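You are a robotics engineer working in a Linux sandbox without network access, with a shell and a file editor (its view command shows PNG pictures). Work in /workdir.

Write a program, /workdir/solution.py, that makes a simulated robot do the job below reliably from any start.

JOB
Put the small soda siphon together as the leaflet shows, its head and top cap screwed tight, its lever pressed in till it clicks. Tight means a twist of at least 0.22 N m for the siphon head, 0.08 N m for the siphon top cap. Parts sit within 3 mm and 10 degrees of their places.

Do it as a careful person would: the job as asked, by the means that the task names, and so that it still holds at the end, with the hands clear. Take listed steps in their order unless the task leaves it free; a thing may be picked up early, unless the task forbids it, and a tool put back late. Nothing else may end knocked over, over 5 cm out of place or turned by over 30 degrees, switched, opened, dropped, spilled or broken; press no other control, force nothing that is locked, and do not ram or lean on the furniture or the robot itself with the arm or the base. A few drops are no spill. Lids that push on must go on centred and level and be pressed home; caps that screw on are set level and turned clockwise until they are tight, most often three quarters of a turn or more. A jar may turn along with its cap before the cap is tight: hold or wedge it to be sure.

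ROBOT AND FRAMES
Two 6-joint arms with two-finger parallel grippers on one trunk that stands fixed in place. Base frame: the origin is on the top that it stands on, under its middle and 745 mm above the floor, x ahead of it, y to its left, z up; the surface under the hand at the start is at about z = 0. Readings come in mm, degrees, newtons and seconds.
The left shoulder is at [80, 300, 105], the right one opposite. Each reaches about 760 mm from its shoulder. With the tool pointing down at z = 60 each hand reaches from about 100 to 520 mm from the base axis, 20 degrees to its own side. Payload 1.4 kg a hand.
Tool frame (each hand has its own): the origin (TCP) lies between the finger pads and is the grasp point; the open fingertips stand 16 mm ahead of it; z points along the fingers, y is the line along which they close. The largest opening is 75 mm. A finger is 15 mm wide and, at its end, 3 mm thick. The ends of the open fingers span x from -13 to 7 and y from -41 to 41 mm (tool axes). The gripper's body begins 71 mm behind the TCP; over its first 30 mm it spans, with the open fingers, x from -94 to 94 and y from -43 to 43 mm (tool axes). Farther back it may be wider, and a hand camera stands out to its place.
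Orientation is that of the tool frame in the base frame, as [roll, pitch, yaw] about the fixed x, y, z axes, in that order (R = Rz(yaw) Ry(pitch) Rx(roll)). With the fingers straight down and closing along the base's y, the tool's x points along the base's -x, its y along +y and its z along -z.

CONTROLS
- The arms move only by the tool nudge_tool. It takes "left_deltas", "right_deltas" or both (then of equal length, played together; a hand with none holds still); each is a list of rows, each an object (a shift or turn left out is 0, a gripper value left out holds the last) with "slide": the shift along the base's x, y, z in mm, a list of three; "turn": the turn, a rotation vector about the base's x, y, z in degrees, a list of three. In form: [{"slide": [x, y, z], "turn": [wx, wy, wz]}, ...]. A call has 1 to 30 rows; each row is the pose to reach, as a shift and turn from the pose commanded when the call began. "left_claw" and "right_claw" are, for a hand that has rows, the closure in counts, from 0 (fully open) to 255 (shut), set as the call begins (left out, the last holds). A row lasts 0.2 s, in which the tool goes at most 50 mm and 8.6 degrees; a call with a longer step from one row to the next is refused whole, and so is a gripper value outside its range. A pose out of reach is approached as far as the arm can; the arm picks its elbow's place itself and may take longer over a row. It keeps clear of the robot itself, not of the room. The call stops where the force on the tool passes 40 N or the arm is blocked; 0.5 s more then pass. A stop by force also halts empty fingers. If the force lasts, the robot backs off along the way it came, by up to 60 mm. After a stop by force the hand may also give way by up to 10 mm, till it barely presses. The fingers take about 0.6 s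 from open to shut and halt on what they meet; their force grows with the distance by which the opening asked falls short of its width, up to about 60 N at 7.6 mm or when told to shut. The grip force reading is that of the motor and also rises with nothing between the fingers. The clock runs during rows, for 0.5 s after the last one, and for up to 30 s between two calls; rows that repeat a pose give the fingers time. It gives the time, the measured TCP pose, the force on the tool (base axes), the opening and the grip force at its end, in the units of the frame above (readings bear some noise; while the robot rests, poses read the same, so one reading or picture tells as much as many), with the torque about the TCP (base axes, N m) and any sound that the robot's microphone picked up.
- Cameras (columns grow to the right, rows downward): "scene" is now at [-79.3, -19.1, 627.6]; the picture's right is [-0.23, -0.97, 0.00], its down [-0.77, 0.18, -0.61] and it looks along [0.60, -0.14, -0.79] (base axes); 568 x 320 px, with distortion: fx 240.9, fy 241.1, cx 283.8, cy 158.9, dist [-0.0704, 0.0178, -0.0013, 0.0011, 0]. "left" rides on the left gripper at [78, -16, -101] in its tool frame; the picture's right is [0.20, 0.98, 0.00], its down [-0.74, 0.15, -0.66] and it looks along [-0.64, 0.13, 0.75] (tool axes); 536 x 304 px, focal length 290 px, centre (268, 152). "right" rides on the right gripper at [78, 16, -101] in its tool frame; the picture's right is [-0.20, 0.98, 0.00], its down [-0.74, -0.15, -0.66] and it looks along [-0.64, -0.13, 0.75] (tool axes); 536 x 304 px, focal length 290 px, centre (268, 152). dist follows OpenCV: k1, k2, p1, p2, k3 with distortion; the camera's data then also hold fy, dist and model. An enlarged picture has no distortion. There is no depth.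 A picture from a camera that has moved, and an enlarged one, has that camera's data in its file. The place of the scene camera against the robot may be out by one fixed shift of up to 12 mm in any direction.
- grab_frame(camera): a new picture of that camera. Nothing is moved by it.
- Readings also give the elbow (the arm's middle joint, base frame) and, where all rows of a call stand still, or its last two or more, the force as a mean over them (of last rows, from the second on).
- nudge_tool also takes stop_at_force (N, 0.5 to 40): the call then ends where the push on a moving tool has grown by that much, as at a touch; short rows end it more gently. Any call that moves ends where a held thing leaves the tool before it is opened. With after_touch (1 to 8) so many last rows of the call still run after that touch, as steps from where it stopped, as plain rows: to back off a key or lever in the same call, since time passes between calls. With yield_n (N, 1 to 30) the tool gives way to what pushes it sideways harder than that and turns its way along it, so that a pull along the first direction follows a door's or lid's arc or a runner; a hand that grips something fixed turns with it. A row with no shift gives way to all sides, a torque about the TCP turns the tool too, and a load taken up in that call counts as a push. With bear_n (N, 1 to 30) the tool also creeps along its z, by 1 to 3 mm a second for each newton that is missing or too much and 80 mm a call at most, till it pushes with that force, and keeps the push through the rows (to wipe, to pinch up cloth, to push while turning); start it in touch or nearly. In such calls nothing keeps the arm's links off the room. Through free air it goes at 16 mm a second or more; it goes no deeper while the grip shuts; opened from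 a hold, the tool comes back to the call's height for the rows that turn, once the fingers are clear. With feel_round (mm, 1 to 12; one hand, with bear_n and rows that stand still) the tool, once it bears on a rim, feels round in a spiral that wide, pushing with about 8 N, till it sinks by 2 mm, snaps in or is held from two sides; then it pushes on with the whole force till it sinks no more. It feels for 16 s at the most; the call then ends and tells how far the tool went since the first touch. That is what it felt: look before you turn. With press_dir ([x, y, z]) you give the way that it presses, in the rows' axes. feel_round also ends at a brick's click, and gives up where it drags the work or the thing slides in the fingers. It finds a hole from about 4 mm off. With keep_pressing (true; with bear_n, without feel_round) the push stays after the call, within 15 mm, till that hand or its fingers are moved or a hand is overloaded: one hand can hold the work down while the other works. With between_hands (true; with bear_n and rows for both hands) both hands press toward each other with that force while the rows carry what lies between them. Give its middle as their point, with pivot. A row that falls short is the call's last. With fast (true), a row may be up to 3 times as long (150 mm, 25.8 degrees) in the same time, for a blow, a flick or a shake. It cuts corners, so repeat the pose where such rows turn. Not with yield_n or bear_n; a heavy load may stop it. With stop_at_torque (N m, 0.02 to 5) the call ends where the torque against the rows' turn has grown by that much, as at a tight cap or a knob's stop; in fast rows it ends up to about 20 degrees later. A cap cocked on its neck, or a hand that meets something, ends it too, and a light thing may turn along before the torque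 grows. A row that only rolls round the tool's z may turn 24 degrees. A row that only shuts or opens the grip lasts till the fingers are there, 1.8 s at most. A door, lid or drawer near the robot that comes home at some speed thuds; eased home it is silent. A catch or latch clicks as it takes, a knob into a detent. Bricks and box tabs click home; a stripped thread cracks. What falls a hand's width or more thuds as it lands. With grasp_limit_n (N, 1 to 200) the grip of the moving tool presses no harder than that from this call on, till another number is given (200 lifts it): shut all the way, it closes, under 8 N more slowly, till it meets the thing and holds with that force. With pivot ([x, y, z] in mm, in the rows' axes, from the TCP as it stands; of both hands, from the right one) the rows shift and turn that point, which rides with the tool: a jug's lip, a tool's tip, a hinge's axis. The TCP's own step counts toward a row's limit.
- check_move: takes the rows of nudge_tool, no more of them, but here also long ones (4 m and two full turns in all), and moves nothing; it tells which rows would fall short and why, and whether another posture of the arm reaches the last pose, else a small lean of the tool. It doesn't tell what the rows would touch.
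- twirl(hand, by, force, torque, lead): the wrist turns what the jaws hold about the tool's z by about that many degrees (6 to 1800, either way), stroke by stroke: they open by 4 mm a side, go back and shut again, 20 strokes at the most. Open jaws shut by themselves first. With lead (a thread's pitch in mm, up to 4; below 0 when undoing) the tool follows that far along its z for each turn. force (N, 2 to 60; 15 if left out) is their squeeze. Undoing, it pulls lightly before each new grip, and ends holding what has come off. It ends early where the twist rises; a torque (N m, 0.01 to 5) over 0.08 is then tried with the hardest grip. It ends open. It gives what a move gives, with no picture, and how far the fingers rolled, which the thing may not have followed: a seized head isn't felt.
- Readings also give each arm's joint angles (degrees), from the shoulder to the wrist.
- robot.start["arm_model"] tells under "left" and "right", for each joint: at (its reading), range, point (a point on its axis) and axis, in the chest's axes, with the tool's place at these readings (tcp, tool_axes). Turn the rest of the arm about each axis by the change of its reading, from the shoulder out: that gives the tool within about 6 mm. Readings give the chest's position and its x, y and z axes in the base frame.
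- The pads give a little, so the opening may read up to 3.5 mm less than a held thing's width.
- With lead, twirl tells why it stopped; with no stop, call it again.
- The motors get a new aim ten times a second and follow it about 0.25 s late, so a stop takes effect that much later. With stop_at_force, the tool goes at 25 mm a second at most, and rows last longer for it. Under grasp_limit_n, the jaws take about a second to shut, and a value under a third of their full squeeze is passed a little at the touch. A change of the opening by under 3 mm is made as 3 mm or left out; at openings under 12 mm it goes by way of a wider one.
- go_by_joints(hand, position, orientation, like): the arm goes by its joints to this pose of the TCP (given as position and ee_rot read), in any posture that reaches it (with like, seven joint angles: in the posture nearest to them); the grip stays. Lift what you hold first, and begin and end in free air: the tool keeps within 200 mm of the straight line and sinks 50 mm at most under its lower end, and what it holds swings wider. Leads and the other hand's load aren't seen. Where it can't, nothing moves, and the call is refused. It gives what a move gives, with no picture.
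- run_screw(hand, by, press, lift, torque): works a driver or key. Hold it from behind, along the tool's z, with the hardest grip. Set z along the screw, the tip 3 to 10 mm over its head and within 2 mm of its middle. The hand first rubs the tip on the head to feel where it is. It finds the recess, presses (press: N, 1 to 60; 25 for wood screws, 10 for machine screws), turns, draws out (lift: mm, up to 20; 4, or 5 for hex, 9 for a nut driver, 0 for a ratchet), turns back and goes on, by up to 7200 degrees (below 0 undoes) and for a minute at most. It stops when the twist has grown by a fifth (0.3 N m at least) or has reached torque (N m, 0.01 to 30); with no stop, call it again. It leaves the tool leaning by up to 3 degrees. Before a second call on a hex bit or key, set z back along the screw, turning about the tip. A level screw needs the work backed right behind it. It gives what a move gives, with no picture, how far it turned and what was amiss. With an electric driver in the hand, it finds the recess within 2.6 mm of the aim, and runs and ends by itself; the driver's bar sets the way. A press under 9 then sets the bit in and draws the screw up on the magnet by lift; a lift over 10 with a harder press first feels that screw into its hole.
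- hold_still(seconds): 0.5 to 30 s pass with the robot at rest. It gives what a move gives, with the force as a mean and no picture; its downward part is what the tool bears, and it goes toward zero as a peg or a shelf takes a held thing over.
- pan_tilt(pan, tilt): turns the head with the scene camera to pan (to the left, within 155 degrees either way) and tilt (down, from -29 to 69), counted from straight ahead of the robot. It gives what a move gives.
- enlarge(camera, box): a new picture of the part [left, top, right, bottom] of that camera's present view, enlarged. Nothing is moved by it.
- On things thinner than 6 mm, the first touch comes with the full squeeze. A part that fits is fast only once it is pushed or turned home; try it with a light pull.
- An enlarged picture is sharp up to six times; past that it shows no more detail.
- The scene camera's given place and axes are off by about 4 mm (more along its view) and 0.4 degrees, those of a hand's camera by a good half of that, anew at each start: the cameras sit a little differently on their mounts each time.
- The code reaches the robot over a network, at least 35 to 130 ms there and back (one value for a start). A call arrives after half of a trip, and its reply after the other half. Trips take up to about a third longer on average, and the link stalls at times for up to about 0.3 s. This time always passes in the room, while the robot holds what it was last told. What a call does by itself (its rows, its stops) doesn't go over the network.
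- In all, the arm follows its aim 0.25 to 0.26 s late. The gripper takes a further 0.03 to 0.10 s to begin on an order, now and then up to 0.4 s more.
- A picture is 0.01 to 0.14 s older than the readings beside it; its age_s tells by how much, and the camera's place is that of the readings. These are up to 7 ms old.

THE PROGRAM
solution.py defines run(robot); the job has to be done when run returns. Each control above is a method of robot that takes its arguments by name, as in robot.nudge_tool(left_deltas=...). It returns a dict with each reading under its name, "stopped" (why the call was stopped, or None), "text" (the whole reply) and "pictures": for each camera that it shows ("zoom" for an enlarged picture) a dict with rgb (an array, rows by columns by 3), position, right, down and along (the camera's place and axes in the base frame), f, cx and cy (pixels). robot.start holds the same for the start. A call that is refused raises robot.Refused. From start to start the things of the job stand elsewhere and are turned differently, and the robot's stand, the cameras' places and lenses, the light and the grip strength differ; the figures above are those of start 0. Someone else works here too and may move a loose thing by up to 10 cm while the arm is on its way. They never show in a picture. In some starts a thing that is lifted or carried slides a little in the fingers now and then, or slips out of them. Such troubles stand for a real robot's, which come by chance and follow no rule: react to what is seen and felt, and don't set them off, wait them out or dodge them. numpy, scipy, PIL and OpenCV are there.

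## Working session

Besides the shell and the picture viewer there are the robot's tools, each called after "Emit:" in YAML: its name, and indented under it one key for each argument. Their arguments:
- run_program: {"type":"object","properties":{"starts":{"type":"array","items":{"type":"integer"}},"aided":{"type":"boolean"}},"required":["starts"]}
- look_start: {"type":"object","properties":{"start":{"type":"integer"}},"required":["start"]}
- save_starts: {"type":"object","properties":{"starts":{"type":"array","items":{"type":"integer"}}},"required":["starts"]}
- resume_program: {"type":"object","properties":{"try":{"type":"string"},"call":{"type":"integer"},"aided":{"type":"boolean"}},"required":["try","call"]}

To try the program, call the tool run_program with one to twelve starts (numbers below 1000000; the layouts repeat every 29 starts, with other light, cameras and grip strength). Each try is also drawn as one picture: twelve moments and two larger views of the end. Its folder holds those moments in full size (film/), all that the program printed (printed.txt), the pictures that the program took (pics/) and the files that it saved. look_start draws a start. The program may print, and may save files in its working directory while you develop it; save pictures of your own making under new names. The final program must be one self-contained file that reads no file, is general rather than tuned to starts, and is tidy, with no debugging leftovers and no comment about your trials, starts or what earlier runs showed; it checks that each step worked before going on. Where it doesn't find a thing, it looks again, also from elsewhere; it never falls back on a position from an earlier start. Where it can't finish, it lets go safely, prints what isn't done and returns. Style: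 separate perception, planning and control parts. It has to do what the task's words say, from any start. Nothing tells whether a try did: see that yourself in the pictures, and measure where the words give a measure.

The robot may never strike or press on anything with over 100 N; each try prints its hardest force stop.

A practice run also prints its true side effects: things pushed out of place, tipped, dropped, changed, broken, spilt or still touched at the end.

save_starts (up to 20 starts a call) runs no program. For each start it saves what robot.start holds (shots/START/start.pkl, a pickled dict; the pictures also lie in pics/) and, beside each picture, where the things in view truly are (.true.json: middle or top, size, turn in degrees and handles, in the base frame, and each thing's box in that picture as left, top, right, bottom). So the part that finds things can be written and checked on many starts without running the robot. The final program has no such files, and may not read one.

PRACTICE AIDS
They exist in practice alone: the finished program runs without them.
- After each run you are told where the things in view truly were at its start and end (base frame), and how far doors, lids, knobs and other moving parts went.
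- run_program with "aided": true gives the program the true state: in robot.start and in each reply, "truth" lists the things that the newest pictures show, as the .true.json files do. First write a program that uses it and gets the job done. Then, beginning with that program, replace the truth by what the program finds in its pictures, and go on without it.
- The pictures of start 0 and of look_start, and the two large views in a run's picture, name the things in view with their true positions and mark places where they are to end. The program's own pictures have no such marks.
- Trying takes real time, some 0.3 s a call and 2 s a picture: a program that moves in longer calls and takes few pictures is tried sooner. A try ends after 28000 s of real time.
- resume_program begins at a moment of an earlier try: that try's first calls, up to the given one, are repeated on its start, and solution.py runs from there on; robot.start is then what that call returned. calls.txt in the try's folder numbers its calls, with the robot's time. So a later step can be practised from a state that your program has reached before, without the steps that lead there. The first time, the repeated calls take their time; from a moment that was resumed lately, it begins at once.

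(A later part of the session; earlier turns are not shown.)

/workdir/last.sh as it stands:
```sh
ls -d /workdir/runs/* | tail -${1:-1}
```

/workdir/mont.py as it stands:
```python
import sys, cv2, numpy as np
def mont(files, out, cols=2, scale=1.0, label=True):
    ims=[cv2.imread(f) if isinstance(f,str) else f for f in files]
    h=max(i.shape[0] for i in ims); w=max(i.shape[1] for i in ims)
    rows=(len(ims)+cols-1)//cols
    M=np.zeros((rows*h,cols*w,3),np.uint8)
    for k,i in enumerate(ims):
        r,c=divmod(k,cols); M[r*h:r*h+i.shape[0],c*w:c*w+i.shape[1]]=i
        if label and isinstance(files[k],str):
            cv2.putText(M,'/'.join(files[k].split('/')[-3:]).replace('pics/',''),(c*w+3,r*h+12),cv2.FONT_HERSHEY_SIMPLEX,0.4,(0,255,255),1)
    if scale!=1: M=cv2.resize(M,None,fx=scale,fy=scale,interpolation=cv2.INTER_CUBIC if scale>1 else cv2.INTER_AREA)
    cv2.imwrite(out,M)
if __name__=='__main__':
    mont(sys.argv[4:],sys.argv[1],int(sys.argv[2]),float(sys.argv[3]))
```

```bash
cd /workdir && cat src/d_vision.py src/e_calib.py src/f_survey.py
```

```text
# =====================================================================================
# Perception: fitting shapes to the edges in pictures
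# =====================================================================================

TONES = np.array([[0.3, 0.5, 0.2], [1.1, -1.1, 0.0], [0.65, 0.65, -1.3]], np.float32).T
TINTS = np.array([[1, 0, -1], [-0.5, 1, -0.5]], np.float32).T
CIRCLE = np.array([direction(angle) for angle in range(0, 360, 30)])


class View:
    """A picture with its camera. The camera's frame has x to the right, y down and z along the view."""

    def __init__(self, picture, frame=None):
        self.rgb = np.ascontiguousarray(picture['rgb'])
        self.frame = self.given_frame(picture) if frame is None else frame
        self.f = np.array([picture['f'], picture.get('fy', picture['f'])], float)
        self.centre = np.array([picture['cx'], picture['cy']], float) - 0.5
        self.dist = np.array(picture['dist'], float) if picture.get('dist') is not None else None
        self.size = np.array(self.rgb.shape[1::-1])
        self.covers = []
        self._tone = {}

    @staticmethod
    def given_frame(picture):
        u, _, vt = np.linalg.svd(np.array([picture['right'], picture['down'], picture['along']], float).T)
        return pose(picture['position'], u @ vt)

    @property
    def eye(self):
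        return self.frame[:3, 3]

    def project(self, points):
        p = (np.asarray(points, float) - self.eye) @ self.frame[:3, :3]
        xy = p[..., :2] / np.maximum(p[..., 2:], 1.0)
        if self.dist is not None:
            k1, k2, p1, p2, k3 = self.dist
            x, y = xy[..., 0], xy[..., 1]
            r2 = np.minimum(x * x + y * y, 4.0)
            scale = 1 + r2 * (k1 + r2 * (k2 + r2 * k3))
            xy = np.stack([x * scale + 2 * p1 * x * y + p2 * (r2 + 2 * x * x),
                           y * scale + p1 * (r2 + 2 * y * y) + 2 * p2 * x * y], -1)
        return xy * self.f + self.centre

    def ray(self, pixel):
        xy = (np.asarray(pixel, float) - self.centre) / self.f
        if self.dist is not None:
            xy = cv2.undistortPoints(xy.reshape(1, 1, 2), np.eye(3), self.dist).ravel()
        return unit(self.frame[:3, :3] @ np.append(xy, 1.0))

    def on_level(self, pixel, height):
        d = self.ray(pixel)
        return self.eye + d * (height - self.eye[2]) / min(d[2], -1e-3)

    def depth(self, point):
        return float((point - self.eye) @ self.frame[:3, 2])

    def scale(self, point):
        """Pixels to the millimetre."""
        return self.f[0] / max(self.depth(point), 20.0)

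    def holds(self, pixels, border=3):
        return np.all((pixels >= border) & (pixels <= self.size - 1 - border), -1)

    def smooth(self, blur):
        if blur not in self._tone:
            self._tone[blur] = cv2.GaussianBlur(self.rgb.astype(np.float32), (0, 0), blur) + 25.0
        return self._tone[blur]

    def tone(self, blur):
        """Brightness and two colour differences, all relative, so that the exposure matters little."""
        return np.log(self.smooth(blur)) @ TONES

    def tints(self, blur):
        """How warm and how green each pixel is."""
        return np.log(self.smooth(blur) - 15) @ TINTS

    def sample(self, picture, points):
        """A picture's values, in this view, at some points."""
        pixels = self.project(points).astype(np.float32)
        values = cv2.remap(picture, pixels if pixels.ndim == 3 else pixels[None], None, cv2.INTER_LINEAR)
        return values if pixels.ndim == 3 else values[0]

    def shadow(self, balls, grow):
        """The pixels that some balls cover, grown by so many millimetres."""
        mask = np.zeros(self.size[::-1], np.uint8)
        for ball in balls:
            if self.depth(ball[:3]) > ball[3] and angle_between(ball[:3] - self.eye, self.frame[:3, 2]) < 62:
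                rim = self.project(ball[:3] + (ball[3] + grow) * CIRCLE @ align(EZ, ball[:3] - self.eye).T)
                cv2.fillConvexPoly(mask, np.round(rim).astype(np.int32), 1)
        return mask > 0


class Edges:
    """The edges of a shape that one view should show."""

    def __init__(self, view, shape, T, spacing=5.0, covers=()):
        step = max(spacing / view.scale(apply(T, shape.middle)), 0.25)
        points, tangents, weights = shape.edges(apply(inv(T), view.eye), step)
        world = apply(T, points)
        keep = view.holds(view.project(world)) & ((world - view.eye) @ view.frame[:3, 2] > 5)
        for cover, where in list(covers) + view.covers:
            back = inv(where)
            if keep.any():
                keep[keep] = ~cover.hides(apply(back, world[keep]), apply(back, view.eye))
        self.view, self.points, self.tangents, self.weights = view, points[keep], tangents[keep], weights[keep]

    def __len__(self):
        return len(self.points)

    def pixels(self, T):
        """Where the edge points lie in the picture, and the normals there."""
        at = self.view.project(apply(T, self.points))
        along = self.view.project(apply(T, self.points + 0.05 * self.tangents)) - at
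        along /= np.maximum(np.linalg.norm(along, axis=1)[:, None], 1e-9)
        return at, np.c_[-along[:, 1], along[:, 0]]

    def search(self, T, reach):
        """Along each normal: the offset of the likeliest edge in the picture, and how clear that edge is."""
        at, normals = self.pixels(T)
        steps = np.arange(-math.ceil(reach) - 1.0, math.ceil(reach) + 1.01, 0.5)
        picture = self.view.smooth(0.8 if reach < 5 else 1.2)
        profile = 0
        for slide in (-2.0, 0.0, 2.0):
            grid = (at + slide * np.c_[normals[:, 1], -normals[:, 0]])[:, None] + steps[None, :, None] * normals[:, None]
            profile = profile + cv2.remap(picture, grid.astype(np.float32), None, cv2.INTER_LINEAR, borderMode=cv2.BORDER_REPLICATE) / 3
        slope = np.linalg.norm(((profile[:, 2:] - profile[:, :-2]) / profile.mean(1, keepdims=True)) @ TONES, axis=2)
        peak = (slope[:, 1:-1] >= slope[:, :-2]) & (slope[:, 1:-1] > slope[:, 2:])
        clear = slope[:, 1:-1] ** 2 / (slope[:, 1:-1] ** 2 + 0.035 ** 2)
        best = np.argmax(peak * np.sqrt(slope[:, 1:-1]) * clear * np.exp(-(steps[2:-2] / reach) ** 2), 1)
        i = np.arange(len(at))
        a, b, c = slope[i, best], slope[i, best + 1], slope[i, best + 2]
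        offset = steps[2:-2][best] + 0.25 * np.clip((a - c) / np.minimum(a - 2 * b + c, -1e-9), -1, 1)
        return at + offset[:, None] * normals, normals, clear[i, best] * peak[i, best]


class Fit:
    """A fitted pose, with the share of its edges that were found and its covariance (shift, turn)."""

    def __init__(self, T, score=0.0, count=0, covariance=None):
        self.T, self.score, self.count = T, score, count
        self.covariance = np.eye(6) * 1e4 if covariance is None else covariance

    @property
    def position(self):
        return self.T[:3, 3]

    @property
    def axis(self):
        return self.T[:3, 2]


def stiffness(shift=10.0, lean=5.0, spin=10.0, axis=EZ, rise=None):
    """The weight of a guess at a pose, from its spread across and along an axis."""
    along = np.outer(axis, axis)
    across = np.eye(3) - along
    K = np.zeros((6, 6))
    K[:3, :3] = across / shift ** 2 + along / (shift if rise is None else rise) ** 2
    K[3:, 3:] = across / lean ** 2 + along / spin ** 2
    return K


def refine(views, shape, start, guess=None, K=None, reaches=(8, 5, 3, 2, 1.5), covers=()):
    """Move a shape till its edges lie on those of the pictures. The guess, with its weight K, steadies it."""
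    T = start.copy()
    guess = start if guess is None else guess
    K = stiffness() if K is None else K
    H = K
    for reach in reaches:
        edges = [e for e in (Edges(v, shape, T, covers=covers) for v in views) if len(e) > 3]
        if not edges:
            return Fit(T)
        for _ in range(2):
            marks = [e.search(T, reach) for e in edges]
            for _ in range(3):
                middle = apply(T, shape.middle)
                H = K.copy()
                g = K @ np.r_[apply(guess, shape.middle) - middle, rotvec(guess[:3, :3] @ T[:3, :3].T)]
                for e, (target, normals, clear) in zip(edges, marks):
                    world = apply(T, e.points)
                    at = e.view.project(world)
                    miss = ((target - at) * normals).sum(1)
                    push = np.stack([((e.view.project(world + 0.01 * d) - at) * normals).sum(1) * 100 for d in np.eye(3)], 1)
                    J = np.c_[push, np.radians(np.cross(world - middle, push))]
                    spread = 0.3 * reach
                    w = e.weights * clear / (1 + (miss / spread) ** 2) ** 2 / (spread + 0.5) ** 2
                    H += (J.T * w) @ J
                    g += J.T @ (w * miss)
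                step = np.linalg.solve(H, g)
                T = shifted(turned(T, rot(step[3:]), middle), step[:3])
    score, count = judge(views, shape, T, covers)
    return Fit(T, score, count, np.linalg.inv(H))


def judge(views, shape, T, covers=()):
    """The share of a shape's edges that the pictures show in their places, and the number looked for."""
    found = total = 0.0
    for e in (Edges(v, shape, T, covers=covers) for v in views):
        if len(e):
            target, normals, clear = e.search(T, 3.0)
            miss = ((target - e.pixels(T)[0]) * normals).sum(1)
            found += float((e.weights * clear * np.exp(-(miss / 1.3) ** 2)).sum())
            total += float(e.weights.sum())
    return found / max(total, 8.0), total


def direction_maps(view, shrink):
    """For eight directions: how much like an edge across that direction each pixel of the shrunk picture is."""
    key = ('directions', shrink)
    if key not in view._tone:
        tone = cv2.resize(view.tone(0.8 if shrink < 2 else 1.2), None, fx=1 / shrink, fy=1 / shrink, interpolation=cv2.INTER_AREA)
        gx, gy = (cv2.Sobel(tone, cv2.CV_32F, *d, scale=1 / 8) for d in ((1, 0), (0, 1)))
        xx, yy, xy = (gx * gx).sum(2), (gy * gy).sum(2), (gx * gy).sum(2)
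        maps = []
        for a in np.arange(8) * np.pi / 8:
            across = (xx - yy) * math.cos(2 * a) + 2 * xy * math.sin(2 * a)
            likeness = np.maximum(across / (xx + yy + 0.035 ** 2), 0) ** 1.5
            maps.append(cv2.GaussianBlur(cv2.dilate(likeness.astype(np.float32), np.ones((2, 2), np.uint8)), (0, 0), 0.8))
        view._tone[key] = maps
    return view._tone[key]


def slide_search(view, shape, T, reach, shrink=2, covers=(), keep=2):
    """Slide a shape's edges over the picture by up to reach millimetres; gives the best (score, pose) pairs."""
    edges = Edges(view, shape, T, spacing=3.0 * shrink, covers=covers)
    if len(edges) < 8:
        return []
    middle = apply(T, shape.middle)
    n = min(int(reach * view.scale(middle) / shrink) + 1, 150)
    maps = [cv2.copyMakeBorder(m, n + 1, n + 1, n + 1, n + 1, cv2.BORDER_CONSTANT, value=0.15) for m in direction_maps(view, shrink)]
    at, normals = edges.pixels(T)
    bins = np.round(np.arctan2(normals[:, 1], normals[:, 0]) * 8 / np.pi).astype(int) % 8
    total = np.zeros((2 * n + 1, 2 * n + 1), np.float32)
    for (x, y), b, w in zip(np.round((at + 0.5) / shrink).astype(int), bins, edges.weights):
        total += np.float32(w) * maps[b][y + 1:y + 2 * n + 2, x + 1:x + 2 * n + 2]
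    total /= edges.weights.sum()
    found = []
    for _ in range(keep):
        y, x = np.unravel_index(np.argmax(total), total.shape)
        ray = view.ray(view.project(middle) + shrink * np.array([x - n, y - n]))
        found.append((float(total[y, x]), shifted(T, view.eye + ray * norm(middle - view.eye) - middle)))
        total[max(y - 3, 0):y + 4, max(x - 3, 0):x + 4] = 0
    return found


def locate(views, shape, guesses, reach, K, covers=(), tries=4, shrink=2):
    """Find a shape near any of the guessed poses. The first view is searched, and all of them fit it."""
    starts = [(score, T, guess) for guess in guesses for score, T in slide_search(views[0], shape, guess, reach, shrink, covers)]
    starts.sort(key=lambda s: -s[0])
    fits = [refine(views, shape, T, guess, K, covers=covers) for _, T, guess in starts[:tries]]
    return max(fits, key=lambda f: f.score, default=Fit(guesses[0]))


# =====================================================================================
# Perception: where the hands truly are, learnt from things that stand on the table
# =====================================================================================

class ArmModel:
    """The errors of an arm's readings: six joint offsets, then a shift and a turn each of its base and of its tool."""

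    MEAN = np.array([-0.15, 0.9, -0.2, 0, 0, 0, 0, 0, -3, -0.1, -0.8, -0.1, -0.9, 0.2, -2.5, 0, 0.4, 0])
    SPREAD = np.array([0.4, 0.5, 0.4, 2.5, 2.5, 2.5, 12, 12, 12, 0.4, 0.3, 0.3, 0.7, 0.7, 0.7, 0.25, 0.25, 0.25])

    def __init__(self, side):
        self.side = side
        self.set(self.MEAN.copy())

    def set(self, values):
        self.values, self.offsets = values, values[:6]
        self.base = shifted(turned(np.eye(4), rot(values[9:12]), ARM_BASE[self.side]), values[6:9])
        self.tool = pose(values[12:15], rot(values[15:18]))

    def true_pose(self, joints):
        return self.base @ forward(self.side, joints + self.offsets) @ self.tool

    def joints_for(self, T):
        """The joint readings at which the hand truly has this pose, or None."""
        joints = inverse(self.side, inv(self.base) @ T @ inv(self.tool))
        return None if joints is None else joints - self.offsets

    def predict(self, joints, point, axis):
        """Where a point and a direction of the tool's frame truly are, and how these depend on the errors."""
        shoulder, elbow, pitch, wrist, tool = (self.base @ F for F in joint_frames(self.side, joints + self.offsets))
        T = tool @ self.tool
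        foot = ARM_BASE[self.side] + self.values[6:9]
        point, axis = apply(T, point), T[:3, :3] @ axis
        hinges = [(self.base[:3, 2], foot)] + [(F[:3, 1], F[:3, 3]) for F in (shoulder, elbow, pitch)]
        hinges += [(wrist[:3, 0], wrist[:3, 3]), (wrist[:3, 2], wrist[:3, 3])]
        hinges += [(a, foot) for a in np.eye(3)] + [(a, T[:3, 3]) for a in T[:3, :3].T]
        axes, centres = (np.array(c) for c in zip(*hinges))
        turns = np.c_[np.radians(np.cross(axes, point - centres)), np.cross(axes, axis)[:, :2]]
        shifts = np.c_[np.vstack([np.eye(3), tool[:3, :3].T]), np.zeros((6, 2))]
        return np.r_[point, np.degrees(axis[:2])], np.vstack([turns[:6], shifts[:3], turns[6:9], shifts[3:], turns[9:]]).T


class Calibration:
    """Both arms' errors, fitted to all sightings of landmarks: upright things of known height that have not moved."""

    FLOOR = np.diag(np.array([0.35, 0.35, 0.3, 0.2, 0.2]) ** 2)
    TILT = np.array([[1, 0, 0, 0, 0, 0], [0, 1, 0, 0, 0, 0], [0, 0, 1, 0, 0, 0], [0, 0, 0, 0, 1, 0], [0, 0, 0, -1, 0, 0]], float)
    COLUMNS = {'left': slice(0, 18), 'right': slice(18, 36)}

    def __init__(self):
        self.models = {side: ArmModel(side) for side in SIDES}
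        self.landmarks, self.sightings = [], []
        self.covariance = None
        for side in SIDES:
            usual = pose((400, ARM_BASE[side][1], 110), hand_rotation(0, 0))
            mark = self.new_landmark(usual[:2, 3] + (-1.2, 0), 2.0)
            self.sightings.append((side, inverse(side, usual), np.zeros(3), -EZ, usual[2, 3] - 4, mark, np.diag([0.3, 0.3, 0.3, 0, 0])))
        self.solve(3)

    def new_landmark(self, place, spread=25.0):
        self.landmarks.append({'place': np.array(place[:2], float), 'first': np.array(place[:2], float), 'spread': spread})
        return len(self.landmarks) - 1

    def _linearise(self, side, joints, point, axis, height, mark):
        seen, slopes = self.models[side].predict(joints, point, axis)
        J = np.zeros((5, 36 + 2 * len(self.landmarks)))
        J[:, self.COLUMNS[side]] = slopes
        J[:2, 36 + 2 * mark:38 + 2 * mark] = -np.eye(2)
        return seen - np.r_[self.landmarks[mark]['place'], height, 0, 0], J

    def solve(self, rounds=2):
        spread = np.r_[ArmModel.SPREAD, ArmModel.SPREAD, np.repeat([m['spread'] for m in self.landmarks], 2)]
        for _ in range(rounds):
            away = [self.models[side].values - ArmModel.MEAN for side in SIDES] + [m['place'] - m['first'] for m in self.landmarks]
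            H, g = np.diag(spread ** -2), -np.concatenate(away) / spread ** 2
            for n, (*sighting, weight) in enumerate(self.sightings):
                miss, J = self._linearise(*sighting)
                if n < len(self.sightings) - 1 or _ > 0:
                    weight = weight / (1 + miss @ weight @ miss / 16)
                H += J.T @ weight @ J
                g -= J.T @ weight @ miss
            self.covariance = np.linalg.inv(H)
            step = self.covariance @ g
            for side in SIDES:
                self.models[side].set(self.models[side].values + step[self.COLUMNS[side]])
            for mark, move in zip(self.landmarks, step[36:].reshape(-1, 2)):
                mark['place'] += move

    def add(self, side, joints, fit, middle, mark):
        """Learn from a fit of a standing thing. Gives its landmark: the old one, a new one if it moved, None if it is not standing."""
        back = inv(self.models[side].true_pose(joints))
        place = apply(fit.T, middle)
        sighting = side, joints, apply(back, place), back[:3, :3] @ fit.axis, middle[2]
        noise = self.TILT @ fit.covariance @ self.TILT.T * 4 + self.FLOOR
        for fresh in ([] if mark is None else [False]) + [True]:
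            if fresh:
                mark = self.new_landmark(place)
                self.solve(1)
            miss, J = self._linearise(*sighting, mark)
            if miss @ np.linalg.solve(J @ self.covariance @ J.T + noise, miss) < 45:
                self.sightings.append((*sighting, mark, np.linalg.inv(noise)))
                self.solve()
                return mark
        return None

    def doubt(self, side, joints):
        """The standard errors of the TCP's place (mm) and of its lean (degrees)."""
        slopes = self.models[side].predict(joints, np.zeros(3), self.models[side].true_pose(joints)[2, :3])[1]
        columns = self.COLUMNS[side]
        variance = np.diag(slopes @ self.covariance[columns, columns] @ slopes.T)
        return math.sqrt(variance[:3].sum()), math.sqrt(variance[3:].sum())


# =====================================================================================
# Perception: searching the table for things
# =====================================================================================

BASE_PLATES = [(x, side * y, 0, 16) for side in (-1, 1) for x in (28, 60, 92) for y in range(210, 400, 22)]
ROBOT_BALLS = np.array(BASE_PLATES + [(0, 0, z, 52) for z in (0, 40)] + [(-z / 8, 0, z, 32) for z in range(60, 420, 30)]
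                       + [(*base[:2], z, 52) for base in ARM_BASE.values() for z in (20, 60, 100)], float)


def likeness(tints, tint):
    """Which tints, taken against the table's, are of a thing's kind."""
    along, across = (tints @ axis / (tint @ tint) for axis in (tint, np.array([-tint[1], tint[0]])))
    return (along > 0.5) & (along < 2.2) & (np.abs(across) < 0.14 * along + 0.04 / norm(tint))


class Survey:
    """Finds things by their colour, and makes sure of them by their shape."""

    def __init__(self, eyes):
        self.eyes, self.world, self.ground = eyes, eyes.world, eyes.world.ground

    def against_table(self, view):
        """A view's tints, less those of the bare table round about."""
        tints, points = view.tints(0.6 if view.dist is not None else 1.0), self.ground.points[self.ground.bare]
        points = points[view.holds(view.project(points)) & ((points - view.eye) @ view.frame[:3, 2] > 50)]
        if len(points) < 20:
            return tints * 0
        tints = tints - np.median(view.sample(tints, points[::1 + len(points) // 5000]), 0)
        bare = (np.linalg.norm(tints, axis=2) < 0.11).astype(np.float32)
        weight = cv2.blur(bare, (61, 61)) + 0.02
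        return tints - cv2.blur(tints * bare[..., None], (61, 61)) / weight[..., None]

    def in_the_way(self, thing):
        """The balls of the robot and of the other things."""
        others = [self.world.balls_of(other) for other in self.world.loose() if other is not thing]
        return np.vstack([ROBOT_BALLS] + [hand.arm_balls() for hand in self.eyes.hands.values()] + others)

    def spots(self, view, thing):
        """The pixels at the middles of the patches that could be a thing, the likeliest first."""
        body, tints = thing.body, self.against_table(view)
        mask = likeness(tints, body.tint)
        if norm(body.tint) < 0.3:
            mask &= ~view.shadow(self.in_the_way(thing), 5.0)
            mask &= ~ndimage.binary_dilation(np.linalg.norm(tints, axis=2) > 0.5, iterations=2)
        else:
            mask &= ~view.shadow(np.vstack([np.zeros((0, 4))] + [self.world.balls_of(other) for other in self.world.loose()
                                                                 if other is not thing and other.body.tint @ body.tint > 0]), 2.0)
        count, _, stats, middles = cv2.connectedComponentsWithStats(cv2.morphologyEx(mask.astype(np.uint8), cv2.MORPH_CLOSE, disc(1)))
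        found = []
        for pixels, middle in zip(stats[1:, cv2.CC_STAT_AREA], middles[1:]):
            point = view.on_level(middle, min(body.centre[2], body.area / 100))
            share = pixels / view.scale(point) ** 2 / body.area
            if pixels >= 3 and 0.2 < share < 3.5 and self.ground.lookup(self.ground.inset, point) > 4:
                found.append((abs(math.log(share)), middle))
        return [middle for _, middle in sorted(found, key=lambda spot: spot[0])[:4]]

    def examine(self, camera, thing, guesses, reach):
        """Fit a thing near any of some guessed poses, in an enlarged view. Its merit is that of its edges and of its colour."""
        body = thing.body
        shape = self.world.siphon_shape().around(body.centre) if thing is self.world.bottle else body.shape.around(body.centre)
        balls = self.world.own_balls(thing)
        view = self.eyes.picture(camera, np.vstack([corners_of(moved_balls(T, balls)) for T in guesses]), reach)
        screen = Balls(self.in_the_way(thing))
        view.covers = [(screen, np.eye(4))]
        fit = locate([view], shape, guesses, reach, stiffness(reach, 1.5, 15, rise=1.0), tries=min(8, 2 * len(guesses)))
        inner = apply(fit.T, body.balls[:, :3])
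        inner = inner[~screen.hides(inner, view.eye)]
        patches = cv2.dilate(likeness(self.against_table(view), body.tint).astype(np.float32), disc(math.ceil(view.scale(fit.position))))
        coloured = view.sample(patches, inner).mean() if len(inner) else 0.0
        trace(f'examine {thing.name} c{coloured:.2f}', view, [(shape, fit.T)], fit)
        return fit.score * min(1.0, 0.3 + coloured) * min(1.0, fit.count / 20), fit.T

    @staticmethod
    def guesses(view, body, pixel, rests):
        found = []
        for rest in rests:
            centre = view.on_level(pixel, apply(rest, body.centre)[2])
            for yaw in (0,) if body.round and abs(rest[2, 2]) > 0.99 else range(0, 360, 15):
                T = pose(rotation=rot_z(yaw)) @ rest
                found.append(shifted(T, centre - apply(T, body.centre)))
        return found

    def search(self, camera, view, thing):
        """Look for a thing in a view. Tells whether it was found."""
        body, stand, trials = thing.body, self.world.things['stand'], []
        if thing.name == 'tube':
            trials = [[stand.T @ body.rests[0]]] if stand.T is not None and not thing.tumbled else []
            rests = body.rests[1:]
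        else:
            rests = body.rests if thing.tumbled else body.rests[:4 if thing.name == 'head' else 1]
        trials += [self.guesses(view, body, pixel, rests) for pixel in self.spots(view, thing)]
        best, needed = (0.0, None), 0.25 if thing.name in ('tube', 'spring') else 0.3
        for guesses in trials:
            best = max(best, self.examine(camera, thing, guesses, 8 + body.radius / 5), key=lambda result: result[0])
            if best[0] > needed + 0.25:
                break
        if best[0] > needed:
            self.eyes.note(thing, settled(body, best[1]), camera, view)
        return best[0] > needed

    def find(self, camera, things, closely=False):
        """Search a camera's whole view for some things, and if asked its enlarged parts, too. Gives those still missing."""
        view = self.eyes.picture(camera)
        if camera == 'scene':
            self.ground.learn(view)
        things = [thing for thing in things if not self.search(camera, view, thing)]
        for x, y in itertools.product((130, 430), (0, 330, -330)) if closely else ():
            if things:
                view = self.eyes.picture(camera, [(x + 170 * a, y + 180 * b, 0) for a in (-1, 1) for b in (-1, 1)])
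                things = [thing for thing in things if not self.search(camera, view, thing)]
        return things

    def vanished(self):
        """The things whose places the scene camera shows to be bare now."""
        view = self.eyes.picture('scene')
        tints, gone = self.against_table(view), []
        for thing in self.world.loose():
            points = apply(thing.T, thing.body.balls[:, :3])
            clear = view.holds(view.project(points)) & ~Balls(self.in_the_way(thing) + (0, 0, 0, 8)).hides(points, view.eye)
            if thing.name != 'tube' and clear.mean() > 0.6:
                near = ndimage.binary_dilation(likeness(tints * 1.4, thing.body.tint) | likeness(tints, thing.body.tint), iterations=2)
                if view.sample(near.astype(np.float32), points[clear]).mean() < 0.4:
                    gone.append(thing)
        return gone

    def hiding_places(self):
        """Points of the table at which to look for a missing thing: first behind the tall things, then all over."""
        camera = self.eyes.camera('scene')
        points = [camera.on_level(camera.project(thing.centre), 0) for thing in self.world.loose() if thing.centre[2] > 50]
        points += [np.array([x, y, 0.0]) for y in (0, 220, -220, 440, -440) for x in (300, 480, 120)]
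        return [point for point in points if self.ground.lookup(self.ground.inset, point) > -20]
```

```bash
cd /workdir && cut -c1-170 $(sh last.sh)/out.txt | head -150; cat tr.py
```

```text
===== STEP 0 look at the table: call 0 clock 0.0 real 0 cpu 0
  # 1 mount 0.83 n848 [ 2.62 -0.43 -0.48] axis [0.14 0.1 ]
  # 2 mount 0.87 n848 [0.96 4.38 2.76] axis [0.21 0.1 ]
  # 3 examine bottle c0.96 0.75 n149 [323.13  61.16  -0.06] axis [ 0.88 -0.02]
  # 4 examine stand c0.97 0.50 n206 [489.43 -11.36   0.13] axis [-0.63  1.19]
  # 5 examine tube c0.95 0.77 n143 [488.13 -10.82  12.03] axis [ 0.3  -0.28]
  # 6 examine head c0.97 0.71 n204 [ 397.06 -169.18   26.42] axis [-43.25  34.89]
  # 7 examine cap c1.00 0.93 n86 [217.15  -9.94   0.03] axis [-0.07 -0.02]
  # 8 examine lever c1.00 0.75 n112 [ 177.25 -124.11   -0.1 ] axis [-0.17  0.18]
  # 9 examine seal c1.00 0.87 n78 [255.77 221.6   -0.03] axis [ 0.   -0.16]
  # 10 examine plunger c1.00 0.84 n64 [350.86 -53.97  -0.01] axis [-0.46 -0.06]
  # 11 examine spring c1.00 0.59 n94 [ 427.93 -225.66   -0.01] axis [-0.1  -0.14]
  # 12 sight bottle 0.76 n79 [319.79  69.89 -14.13] axis [ 3.47 -1.78]
  # 13 sight stand 0.53 n246 [494.99  -5.03  -0.7 ] axis [-0.44 -0.55]
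  # 14 sight plunger 0.73 n118 [353.86 -65.74  -5.89] axis [1.01 0.16]
  # 15 sight bottle 0.81 n115 [338.31  71.83   6.43] axis [-1.11 -0.55]
  # 16 sight stand 0.41 n296 [488.62 -11.07   1.1 ] axis [-0.58 -0.63]
  # 17 sight cap 0.86 n162 [221.46  -9.97  -2.82] axis [ 0.46 -0.94]
  # 18 sight seal 0.14 n175 [246.4  211.18 -24.14] axis [-1.81 -1.53]
===== STEP 1 stand the bottle between the arms: call 32 clock 42.4 real 20 cpu 5
site [331.63  57.75  -0.  ] [331.63  57.75  -0.  ]
===== STEP 2 put the seal in place: call 33 clock 44.2 real 22 cpu 6
approach seal right 56 merit 45 lean 32 [68.36 46.   65.11 33.97 -4.52 -5.49]
  # 19 sight seal 0.90 n180 [258.65 221.55   2.14] axis [ 0.22 -1.11]
  # 20 sight seal 0.91 n250 [260.03 220.88   0.31] axis [ 0.08 -0.41]
at grasp t57.5 right p [257.78 215.81  20.99] lag [-0.75  0.63 -1.61] E [0.24 0.01 0.38 0.05] F [ 0.3 -0.2 -0.1] M [-0.07 -0.04  0.01] w 50.0 0.1 None {}
lifted t60.8 right p [257.23 214.62  40.37] lag [-0.18 -0.42 -4.89] E [-0.22 -0.89  1.22 -0.01] F [-1.5 -4.4 -1.7] M [ 0.05  0.   -0.02] w 24.1 1.0 None {}
  # 21 inspect seal 0.62 n248 [258.27 215.91  23.19] axis [0.48 0.62]
   in hand change [-0.48  0.41 -0.09] [ 2.2   0.34 -4.85]
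  gone []
  # 22 inspect seal 0.57 n250 [330.51  56.41 200.28] axis [1.13 0.66]
   in hand change [-0.34  1.31  0.05] [ 1.55  0.17 -2.41]
  # 23 sight bottle 0.71 n120 [331.04  56.94  -2.2 ] axis [0.7  0.84]
  # 24 sight bottle 0.75 n91 [327.66  54.83   0.66] axis [0.84 0.74]
  # 25 siphon right 0.54 n209 [331.52  58.83  -0.35] axis [0.   0.02]
  # 26 siphon left 0.57 n223 [331.02  56.42  -0.08] axis [0.03 0.14]
  # 27 compare 0.60 n387 [333.51  62.07 190.4 ] axis [-0.89 -1.62]
  # 28 compare 0.60 n387 [333.51  62.07 190.4 ] axis [-0.89 -1.62]
   compare [ 3.5   4.39 -1.95] [ 1.53 -1.16  1.42] [0.48, 0.77]
  foot [  3.55   4.43 190.4 ] bias [ 2.29  3.92 -2.29]
  # 29 siphon right 0.56 n213 [331.18  59.01  -0.87] axis [0.03 0.09]
  # 30 siphon left 0.57 n226 [330.83  56.42   0.  ] axis [0.08 0.17]
  # 31 compare 0.60 n385 [331.63  58.54 190.42] axis [ 0.05 -0.1 ]
  # 32 compare 0.60 n385 [331.63  58.54 190.42] axis [ 0.05 -0.1 ]
   compare [1.16 0.05 0.67] [ 0.07  0.1  -0.86] [0.52, 0.73]
  foot [  1.67   0.9  190.42] bias [ 2.14  3.53 -1.88]
  # 33 siphon right 0.56 n212 [330.1   58.9   -0.67] axis [0.39 0.11]
  # 34 siphon left 0.56 n229 [330.1   57.89   0.16] axis [ 0.13 -0.07]
  # 35 compare 0.51 n386 [331.22  58.41 188.09] axis [0.67 1.04]
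  # 36 compare 0.51 n386 [331.22  58.41 188.09] axis [0.67 1.04]
   compare [ 1.61  0.92 -0.27] [-1.1   0.74  1.77] [0.46, 0.58]
  foot [  1.25   0.77 188.09] bias [ 2.22  4.05 -2.44]
  # 37 siphon right 0.53 n212 [330.76  59.16  -0.53] axis [ 0.14 -0.07]
  # 38 siphon left 0.56 n227 [330.85  56.43  -0.34] axis [0.05 0.18]
  # 39 compare 0.60 n391 [331.54  58.32 190.15] axis [0.54 0.35]
  # 40 compare 0.60 n391 [331.54  58.32 190.15] axis [0.54 0.35]
   compare [ 1.27 -0.08  1.05] [-0.67  0.77  1.55] [0.48, 0.78]
  foot [  1.57   0.67 190.15] bias [ 2.32  3.51 -1.95]
  hover foot [ -0.1   -0.02 190.55]
descend 181.5 foot [ -0.2   -0.06 182.08] t95.7 right p [328.66  55.38 200.92] lag [-1.09  1.13  1.88] E [ 0.38  0.31 -0.41 -0.01] F [1.9 2.5 4.6] M [-0.07  0.04 -0.03] w
  # 41 siphon right 0.67 n183 [329.92  58.47  -0.54] axis [0.56 0.21]
  # 42 seated seal 0.88 n213 [329.79  57.19 179.15] axis [-0.08  0.08]
seated seal (array([-0.17, -0.45,  0.15]), array([-0.08,  0.08]))
===== STEP 3 put the tube in place: call 96 clock 100.7 real 56 cpu 13
approach tube right 36 merit 46 lean 60 [34.63 10.93 94.93 11.07  3.67  3.44]
  # 43 sight tube 0.55 n92 [496.3  -12.65  12.06] axis [-0.56 -0.77]
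  # 44 sight tube 0.53 n124 [487.21 -18.3   11.79] axis [2.25 0.34]
at grasp t108.1 right p [487.64 -21.1  192.26] lag [-0.08 -1.26  0.59] E [-0.01  0.11 -0.28 -0.04] F [-8.2 -4.4 -5.9] M [-0.01 -0.15 -0.01] w 34.2 0.1 None {}
lifted t113.4 right p [488.31 -20.67 253.65] lag [-0.4   0.01 -0.12] E [ 0.15  0.11 -0.02  0.  ] F [-3.2 -1.7 -2.4] M [ 0.02 -0.02 -0.02] w 10.4 24.4 None {}
  # 45 inspect tube 0.65 n134 [483.84 -20.46  72.61] axis [3.72 1.17]
   in hand change [ 0.    1.6  -0.01] [1.58 0.06 0.47]
  gone []
  # 46 inspect tube 0.83 n134 [340.15  64.86 201.97] axis [-1.54 -2.45]
   in hand change [ 0.07 -3.16 -0.13] [-2.6  -0.51  3.94]
  # 47 sight bottle 0.76 n132 [331.53  59.99  -1.18] axis [-0.12 -0.26]
  # 48 siphon left 0.62 n334 [330.43  60.67  -0.2 ] axis [-0.03 -0.16]
  # 49 siphon scene 0.79 n206 [330.11  59.86  -0.2 ] axis [ 0.46 -0.48]
  # 50 compare 0.75 n142 [329.54  64.59 198.58] axis [-0.22 -0.44]
  # 51 compare 0.75 n142 [329.54  64.59 198.58] axis [-0.22 -0.44]
   compare [-1.08  3.65  1.09] [ 0.62 -0.13  0.02] [0.71, 0.77]
  foot [ -0.87   3.69 198.58] bias [ 0.   -0.02  1.06]
  # 52 siphon left 0.63 n366 [330.41  60.48  -0.23] axis [-0.   -0.14]
  # 53 siphon scene 0.78 n202 [329.85  59.81  -0.52] axis [ 0.55 -0.45]
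  # 54 compare 0.76 n155 [329.31  60.67 191.13] axis [0.16 0.57]
  # 55 compare 0.76 n155 [329.31  60.67 191.13] axis [0.16 0.57]
   compare [ 0.35 -0.06  0.14] [-0.29 -0.07  0.01] [0.78, 0.75]
  foot [ -1.1   -0.23 191.13] bias [ 0.36 -0.08  1.19]
  hover foot [  0.52   0.71 193.66]
descend 185 foot [ -0.47  -0.32 182.76] t131.6 right p [323.29  52.6  363.8 ] lag [ 0.38  0.08 -1.84] E [0.49 0.07 0.53 0.05] F [2.  2.  2.6] M [-0.03  0.06  0.05] w 10.8
descend 27 foot [ 1.32  0.67 26.34] t135.7 right p [323.63  53.1  207.3 ] lag [1.22 1.53 0.44] E [ 0.12 -0.14  0.43  0.1 ] F [1.5 2.6 2.2] M [-0.04 -0.01  0.05] w 10.8 25
  # 56 siphon right 0.58 n285 [328.68  55.13   0.9 ] axis [0.14 0.62]
  # 57 seated tube 0.70 n161 [328.99  59.67  25.04] axis [0.33 0.66]
seated tube (array([-1.43, -1.23,  0.04]), array([0.33, 0.66]))
===== STEP 4 put the head in place: call 136 clock 140.6 real 79 cpu 16
approach head right 41 merit 39 lean 96 [  38.08   14.04  112.88   48.68    6.14 -102.51]
  # 58 sight head 0.74 n208 [ 403.98 -170.1    27.32] axis [-43.57  34.06]
  # 59 sight head 0.62 n384 [ 402.51 -168.65   26.2 ] axis [-43.67  34.03]
at grasp t151.4 right p [ 363.21 -138.71   20.7 ] lag [ 0.69  0.21 -0.67] E [-0.37  0.02  0.93  0.04] F [0.4 0.4 0.7] M [0.02 0.03 0.  ] w 43.6 0.1 None {}
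lifted t155.1 right p [ 362.62 -139.86   42.13] lag [-1.05 -0.4  -3.79] E [-0.48  0.27  1.6   0.01] F [ 0.5  0.3 -2.8] M [ 0.03 -0.02  0.  ] w 25.2 41.9 None {}
  # 60 inspect head 0.58 n359 [ 402.85 -169.98   47.44] axis [-42.84  35.11]
   in hand change [-0.92 -0.12  1.72] [0.34 0.17 1.17]
  gone []
  # 61 inspect head 0.63 n342 [331.44  60.64 215.46] axis [0.36 0.45]
   in hand change [-0.75  0.06 -0.23] [-0.09 -0.    0.27]
  # 62 sight bottle 0.00 n0 [330.41  60.9    0.  ] axis [0. 0.]
  # 63 sight bottle 0.69 n190 [332.58  53.74  -1.57] axis [-0.19  0.81]
  # 64 siphon right 0.00 n0 [330.51  60.08   0.  ] axis [-0. -0.]
  # 65 siphon right 0.00 n0 [330.51  60.08   0.  ] axis [-0. -0.]
  # 66 siphon left 0.63 n345 [329.3   57.78  -0.21] axis [0.25 0.16]
  # 67 siphon scene 0.51 n183 [329.04  58.6   -0.26] axis [ 0.66 -0.09]
  # 68 compare 0.60 n220 [333.22  63.07 209.49] axis [-0.11  0.48]
  # 69 compare 0.60 n220 [333.22  63.07 209.49] axis [-0.11  0.48]
   compare [1.41 3.44 0.04] [-0.09 -0.42  0.21] [0.83, 0.26]
  # 70 siphon right 0.00 n0 [330.51  60.08   0.  ] axis [-0. -0.]
  # 71 siphon right 0.00 n0 [330.51  60.08   0.  ] axis [-0. -0.]
  # 72 siphon left 0.65 n330 [329.66  57.84  -0.24] axis [0.13 0.2 ]
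  # 73 siphon scene 0.51 n183 [329.09  58.69  -0.36] axis [ 0.68 -0.13]
  # 74 compare 0.60 n216 [333.24  63.04 209.47] axis [-0.15  0.6 ]
  # 75 compare 0.60 n216 [333.24  63.04 209.47] axis [-0.15  0.6 ]
   compare [1.53 3.5  0.02] [-0.21 -0.46 -0.03] [0.84, 0.28]
Trouble: the head cannot be seen over the siphon
  # 76 inspect head 0.62 n342 [331.71  61.38 210.43] axis [-0.01  0.  ]
   in hand change [-0.01 -0.02 -0.15] [ 0.05 -0.03 -0.02]
  gone []
  gone []
  # 77 inspect head 0.67 n342 [332.38  61.41 217.78] axis [-0.19 -0.23]
   in hand change [ 0.09 -0.08  0.  ] [-0.11 -0.    0.2 ]
  # 78 sight bottle 0.00 n0 [330.51  60.08   0.  ] axis [-0. -0.]
  # 79 sight bottle 0.57 n191 [333.3   58.04   0.68] axis [-0.7  0.5]
  # 80 siphon right 0.00 n0 [330.78  59.38   0.  ] axis [-0.  0.]
  # 81 siphon right 0.00 n0 [330.78  59.38   0.  ] axis [-0.  0.]
  # 82 siphon left 0.53 n354 [328.34  59.01   0.31] axis [ 0.27 -0.07]
  # 83 siphon scene 0.34 n200 [329.18  58.23  -0.41] axis [0.56 0.11]
  # 84 siphon right 0.00 n0 [330.78  59.38   0.  ] axis [-0.  0.]
  # 85 siphon right 0.00 n0 [330.78  59.38   0.  ] axis [-0.  0.]
  # 86 siphon left 0.53 n347 [325.48  60.72   0.51] axis [ 0.65 -0.32]
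  # 87 siphon scene 0.35 n200 [329.19  58.23  -0.61] axis [0.64 0.12]
Trouble: the head cannot be seen over the siphon
  # 88 inspect head 0.70 n340 [333.09  61.5  212.06] axis [ 0.02 -0.15]
   in hand change [ 0.35 -0.03 -0.05] [-0.07 -0.11  0.19]
  gone []
  gone []
  # 89 inspect head 0.70 n340 [333.75  61.   212.18] axis [ 0.   -0.07]
   in hand change [ 0.04 -0.01 -0.05] [-0.01 -0.    0.01]
  # 90 sight bottle 0.00 n0 [330.78  59.38   0.  ] axis [-0.  0.]
  # 91 sight bottle 0.58 n192 [333.9   56.82   0.05] axis [-0.92  0.77]
  # 92 siphon right 0.00 n0 [330.95  59.41   0.  ] axis [-0. -0.]
  # 93 siphon right 0.00 n0 [330.95  59.41   0.  ] axis [-0. -0.]
  # 94 siphon left 0.51 n335 [328.12  59.67   0.27] axis [ 0.36 -0.25]
  # 95 siphon scene 0.33 n206 [329.78  58.33  -0.62] axis [0.33 0.17]
import sys,glob
from mont import mont
run=sorted(glob.glob('/workdir/runs/*'))[-1] if sys.argv[1]=='-' else sorted(glob.glob(f'/workdir/runs/{sys.argv[1]}*'))[0]
ns=[]
for a in sys.argv[4:]:
    if '-' in a: x,y=a.split('-'); ns+=range(int(x),int(y)+1)
    else: ns.append(int(a))
fs=[f for n in ns for f in glob.glob(f'{run}/tr/{n:03d}.jpg')]
mont(fs,'/workdir/tmp/a.png',int(sys.argv[2]),float(sys.argv[3]),label=False)
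```

```bash
cd /workdir && python3 tr.py - 3 0.6 21 22 27 61 62 63 66 67 69
```

```text
(no output)
```

View /workdir/tmp/a.png

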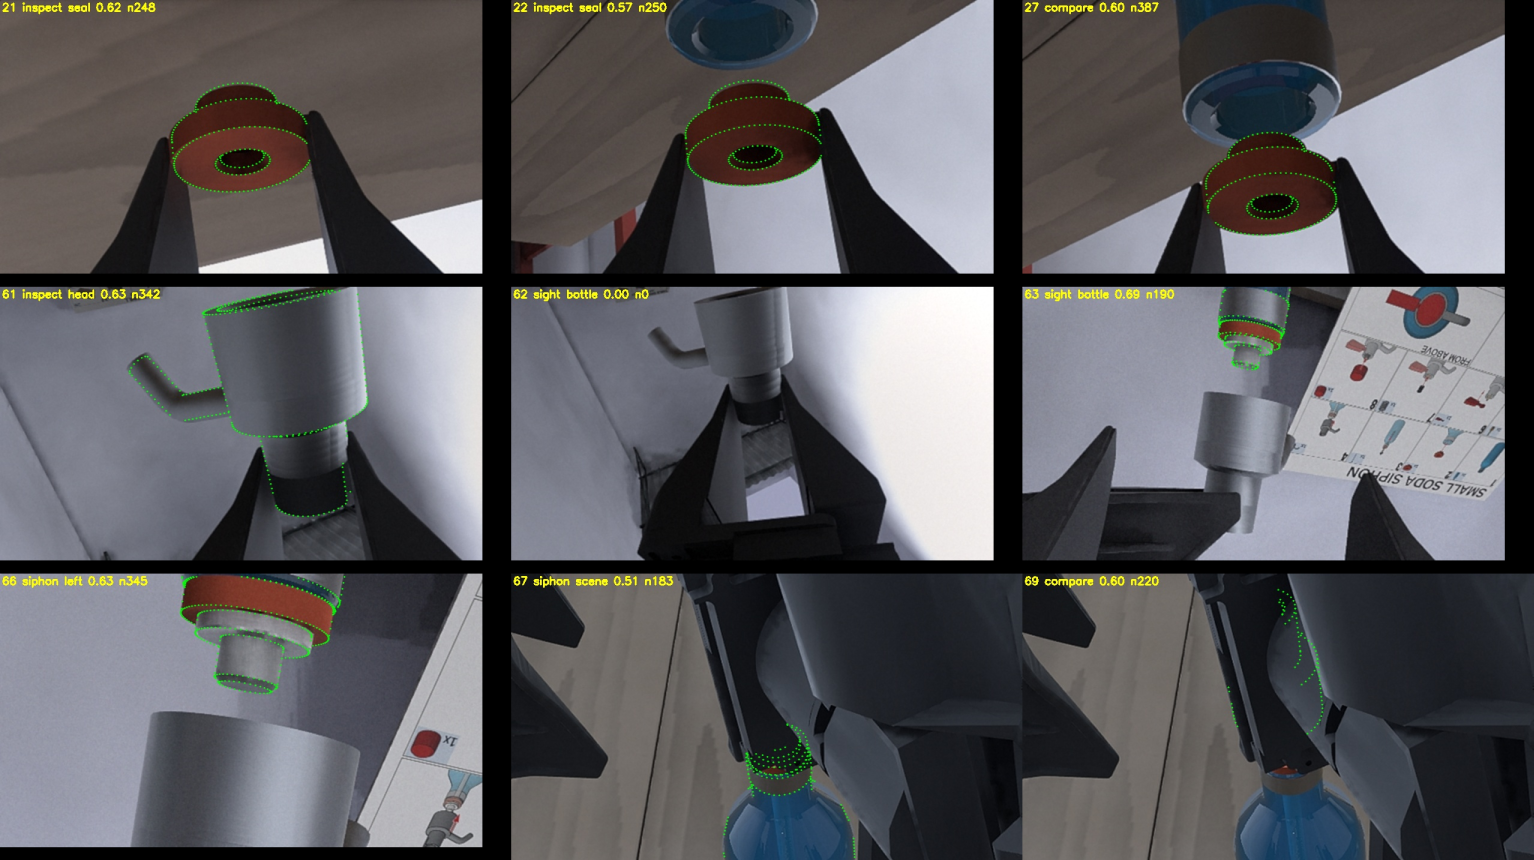

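```bash
cd /workdir && cat src/g_collide.py | sed -n 1,125p; grep -n "class Squashed" -A22 src/b_shapes.py; cat build.sh; ls *.py | tr '\n' ' '
```

```text
# =====================================================================================
# Planning: the arms as balls, the things round them as distance functions
# =====================================================================================

LINK_BALLS = [
    [(0, 0, 60, 40), (0, 0, 110, 34), (0, 0, 160, 34), (0, 0, 210, 42), (0, 0, 264, 50)],
    [(-55, 0, 10, 48), (-60, 0, 60, 40), (-60, 0, 110, 32), (-60, 0, 155, 30), (-60, 0, 200, 32), (-60, 0, 245, 42)],
    [(-10, 0, 35, 30), (-55, 0, 40, 28), (-62, 0, 74, 40)],
    [(0, 0, 0, 33), (0, 0, 35, 31), (0, 0, 60, 30)],
]
FIRST_WRIST_BALL = len(LINK_BALLS[0]) + len(LINK_BALLS[1])
FIRST_HAND_BALL = sum(len(b) for b in LINK_BALLS)


def hand_balls(side, opening):
    """The gripper with its camera, in the tool's frame."""
    balls = [(x, y, -82, 20) for x in (-76, -44, -12) for y in (-26, 0, 26)]
    beside = -1 if side == 'left' else 1
    balls += [(x, beside * (x + 44) / 7.5, -112, r) for x, r in ((5, 14), (30, 13), (55, 13), (84, 20))]
    for s in (-1, 1):
        finger = [(x, 15, -55, 14) for x in (-79, -55, -30, -6)]
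        finger += [(-47, 9, -38, 10), (-26, 9, -36, 11), (-3, 9, -36, 10), (-30, 5, -21, 7), (-15, 5, -20, 7), (0, 5, -20, 7)]
        finger += [(-17, 3, -6, 5), (-7, 3, -6, 5), (2, 3, -6, 5), (-10, 2, 4, 4), (3, 2, 4, 4), (-4, 1.5, 13, 2.5), (4.5, 1.5, 13, 2.5)]
        balls += [(x, s * (opening / 2 + y), z, r) for x, y, z, r in finger]
    return np.array(balls, float)


def moved_balls(T, balls):
    return np.c_[apply(T, balls[:, :3]), balls[:, 3]]


def _turns(angles, axis):
    c, s = np.cos(np.radians(angles)), np.sin(np.radians(angles))
    i, j = (axis + 1) % 3, (axis + 2) % 3
    R = np.zeros((len(angles), 3, 3))
    R[:, axis, axis], R[:, i, i], R[:, j, j], R[:, i, j], R[:, j, i] = 1, c, c, -s, s
    return R


def arm_balls(model, joints, hand):
    """Centres (postures x balls x 3) and radii of an arm's balls, with those of its hand and load."""
    side, q = model.side, np.atleast_2d(joints) + model.offsets
    swing = _turns(q[:, 0], 2)
    R = [swing @ _turns(q[:, 1:k].sum(1), 1) for k in (2, 3, 4)]
    R.append(R[2] @ _turns(q[:, 4], 0) @ _turns(q[:, 5], 2))
    p = [ARM_BASE[side] + SHOULDER_OUT * swing[:, :, 0]]
    for turn, step in zip(R, ((0, 0, UPPER_ARM), (-60, 0, 245), (0, 0, WRIST_LINK), WRIST_TO_TCP)):
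        p.append(p[-1] + turn @ np.array(step, float))
    groups = [np.array(b, float) for b in LINK_BALLS] + [moved_balls(model.tool, hand)]
    centres = [at[:, None] + b[:, :3] @ turn.transpose(0, 2, 1) for at, turn, b in zip(p, R + R[-1:], groups)]
    return apply(model.base, np.concatenate(centres, 1)), np.concatenate([b[:, 3] for b in groups])


class Column:
    """An upright cylinder."""

    def __init__(self, at, radius, top, foot=-50.0):
        self.at, self.radius, self.top, self.foot = np.array(at[:2], float), radius, top, foot

    def distance(self, p):
        out = np.hypot(p[..., 0] - self.at[0], p[..., 1] - self.at[1]) - self.radius
        up = np.maximum(p[..., 2] - self.top, self.foot - p[..., 2])
        return np.where((out > 0) & (up > 0), np.hypot(out, up), np.maximum(out, up))


class Planes:
    """A convex solid, given by its faces' outward normals and offsets."""

    def __init__(self, planes, T=None):
        self.planes = np.array(planes, float).reshape(-1, 4) @ (np.eye(4) if T is None else inv(T))

    def distance(self, p):
        return (p @ self.planes[:, :3].T + self.planes[:, 3]).max(-1)


class Balls:
    def __init__(self, balls):
        balls = np.array(balls, float)
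        self.centres, self.radii = balls[:, :3], balls[:, 3]

    def distance(self, p):
        flat = p.reshape(-1, 3)
        square = (flat * flat).sum(1)[:, None] - 2 * flat @ self.centres.T + (self.centres ** 2).sum(1)
        return (np.sqrt(np.maximum(square, 0)) - self.radii).min(1).reshape(p.shape[:-1])

    def hides(self, points, eye):
        lengths = np.linalg.norm(points - eye, axis=1)[:, None]
        along = (points - eye) / lengths @ (self.centres - eye).T
        beside = ((self.centres - eye) ** 2).sum(1) - along ** 2
        return np.any((beside < self.radii ** 2) & (along > self.radii) & (along < lengths - self.radii), 1)


TRUNK = [Column((0, 0), 48, 60), Balls([(-z / 8, 0, z, 32) for z in range(60, 660, 30)])]
BASE_COLUMN = {side: Column(ARM_BASE[side], 50, 140) for side in SIDES}


def self_clearance(side, centres, radii):
    """How far an arm's wrist and hand stay from its own base and upper arm."""
    ends, sizes = centres[:, FIRST_WRIST_BALL + 1:], radii[FIRST_WRIST_BALL + 1:]
    upper = len(LINK_BALLS[0])
    between = np.linalg.norm(ends[:, :, None] - centres[:, None, :upper], axis=3) - radii[:upper]
    return (np.minimum(between.min(2), BASE_COLUMN[side].distance(ends)) - sizes).min(1)


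class Space:
    """What one arm, with the balls of its hand and load, has to keep clear of. Obstacles come as (obstacle, margin)."""

    def __init__(self, model, hand, obstacles):
        self.model, self.hand, self.obstacles = model, hand, obstacles

    def gaps(self, joints):
        """For each posture and obstacle: the free distance beyond the margin. The arm itself is the last obstacle."""
        centres, radii = arm_balls(self.model, joints, self.hand)
        found = [(obstacle.distance(centres) - radii).min(1) - margin for obstacle, margin in self.obstacles]
        return np.stack(found + [self_clearance(self.model.side, centres, radii) - 8], 1)

    def clearance(self, joints):
        return self.gaps(joints).min(1)


JOINT_SWEEP = np.array([8.0, 8.0, 7.0, 4.5, 3.5, 2.5])


180:class Squashed(Shape):
181-    """A soft shape, pressed together along its y to a share of its width."""
182-
183-    def __init__(self, shape, share):
184-        self.shape, self.scale, self.middle = shape, np.array([1, share, 1]), shape.middle
185-
186-    def inside(self, points):
187-        return self.shape.inside(points / self.scale)
188-
189-    def edges(self, eye, step):
190-        points, tangents, weights = self.shape.edges(eye / self.scale, step)
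191-        return points * self.scale, tangents * self.scale, weights
cd /workdir; cat src/[a-w]_*.py src/x_dev.py exp.py > solution.py; python3 -m py_compile solution.py
dev.py exp.py exp_off.py lg.py m1.py m10.py m11.py m12.py m2.py m3.py m4.py m5.py m6.py m7.py m8.py m9.py m9b.py mont.py off.py pl.py pl2.py plot.py solution.py sv.py sv2.py sv3.py t1.py t2.py t3.py t4.py t5.py t6.py t7.py t8.py tr.py v1.py v2.py v3.py v4.py 
```

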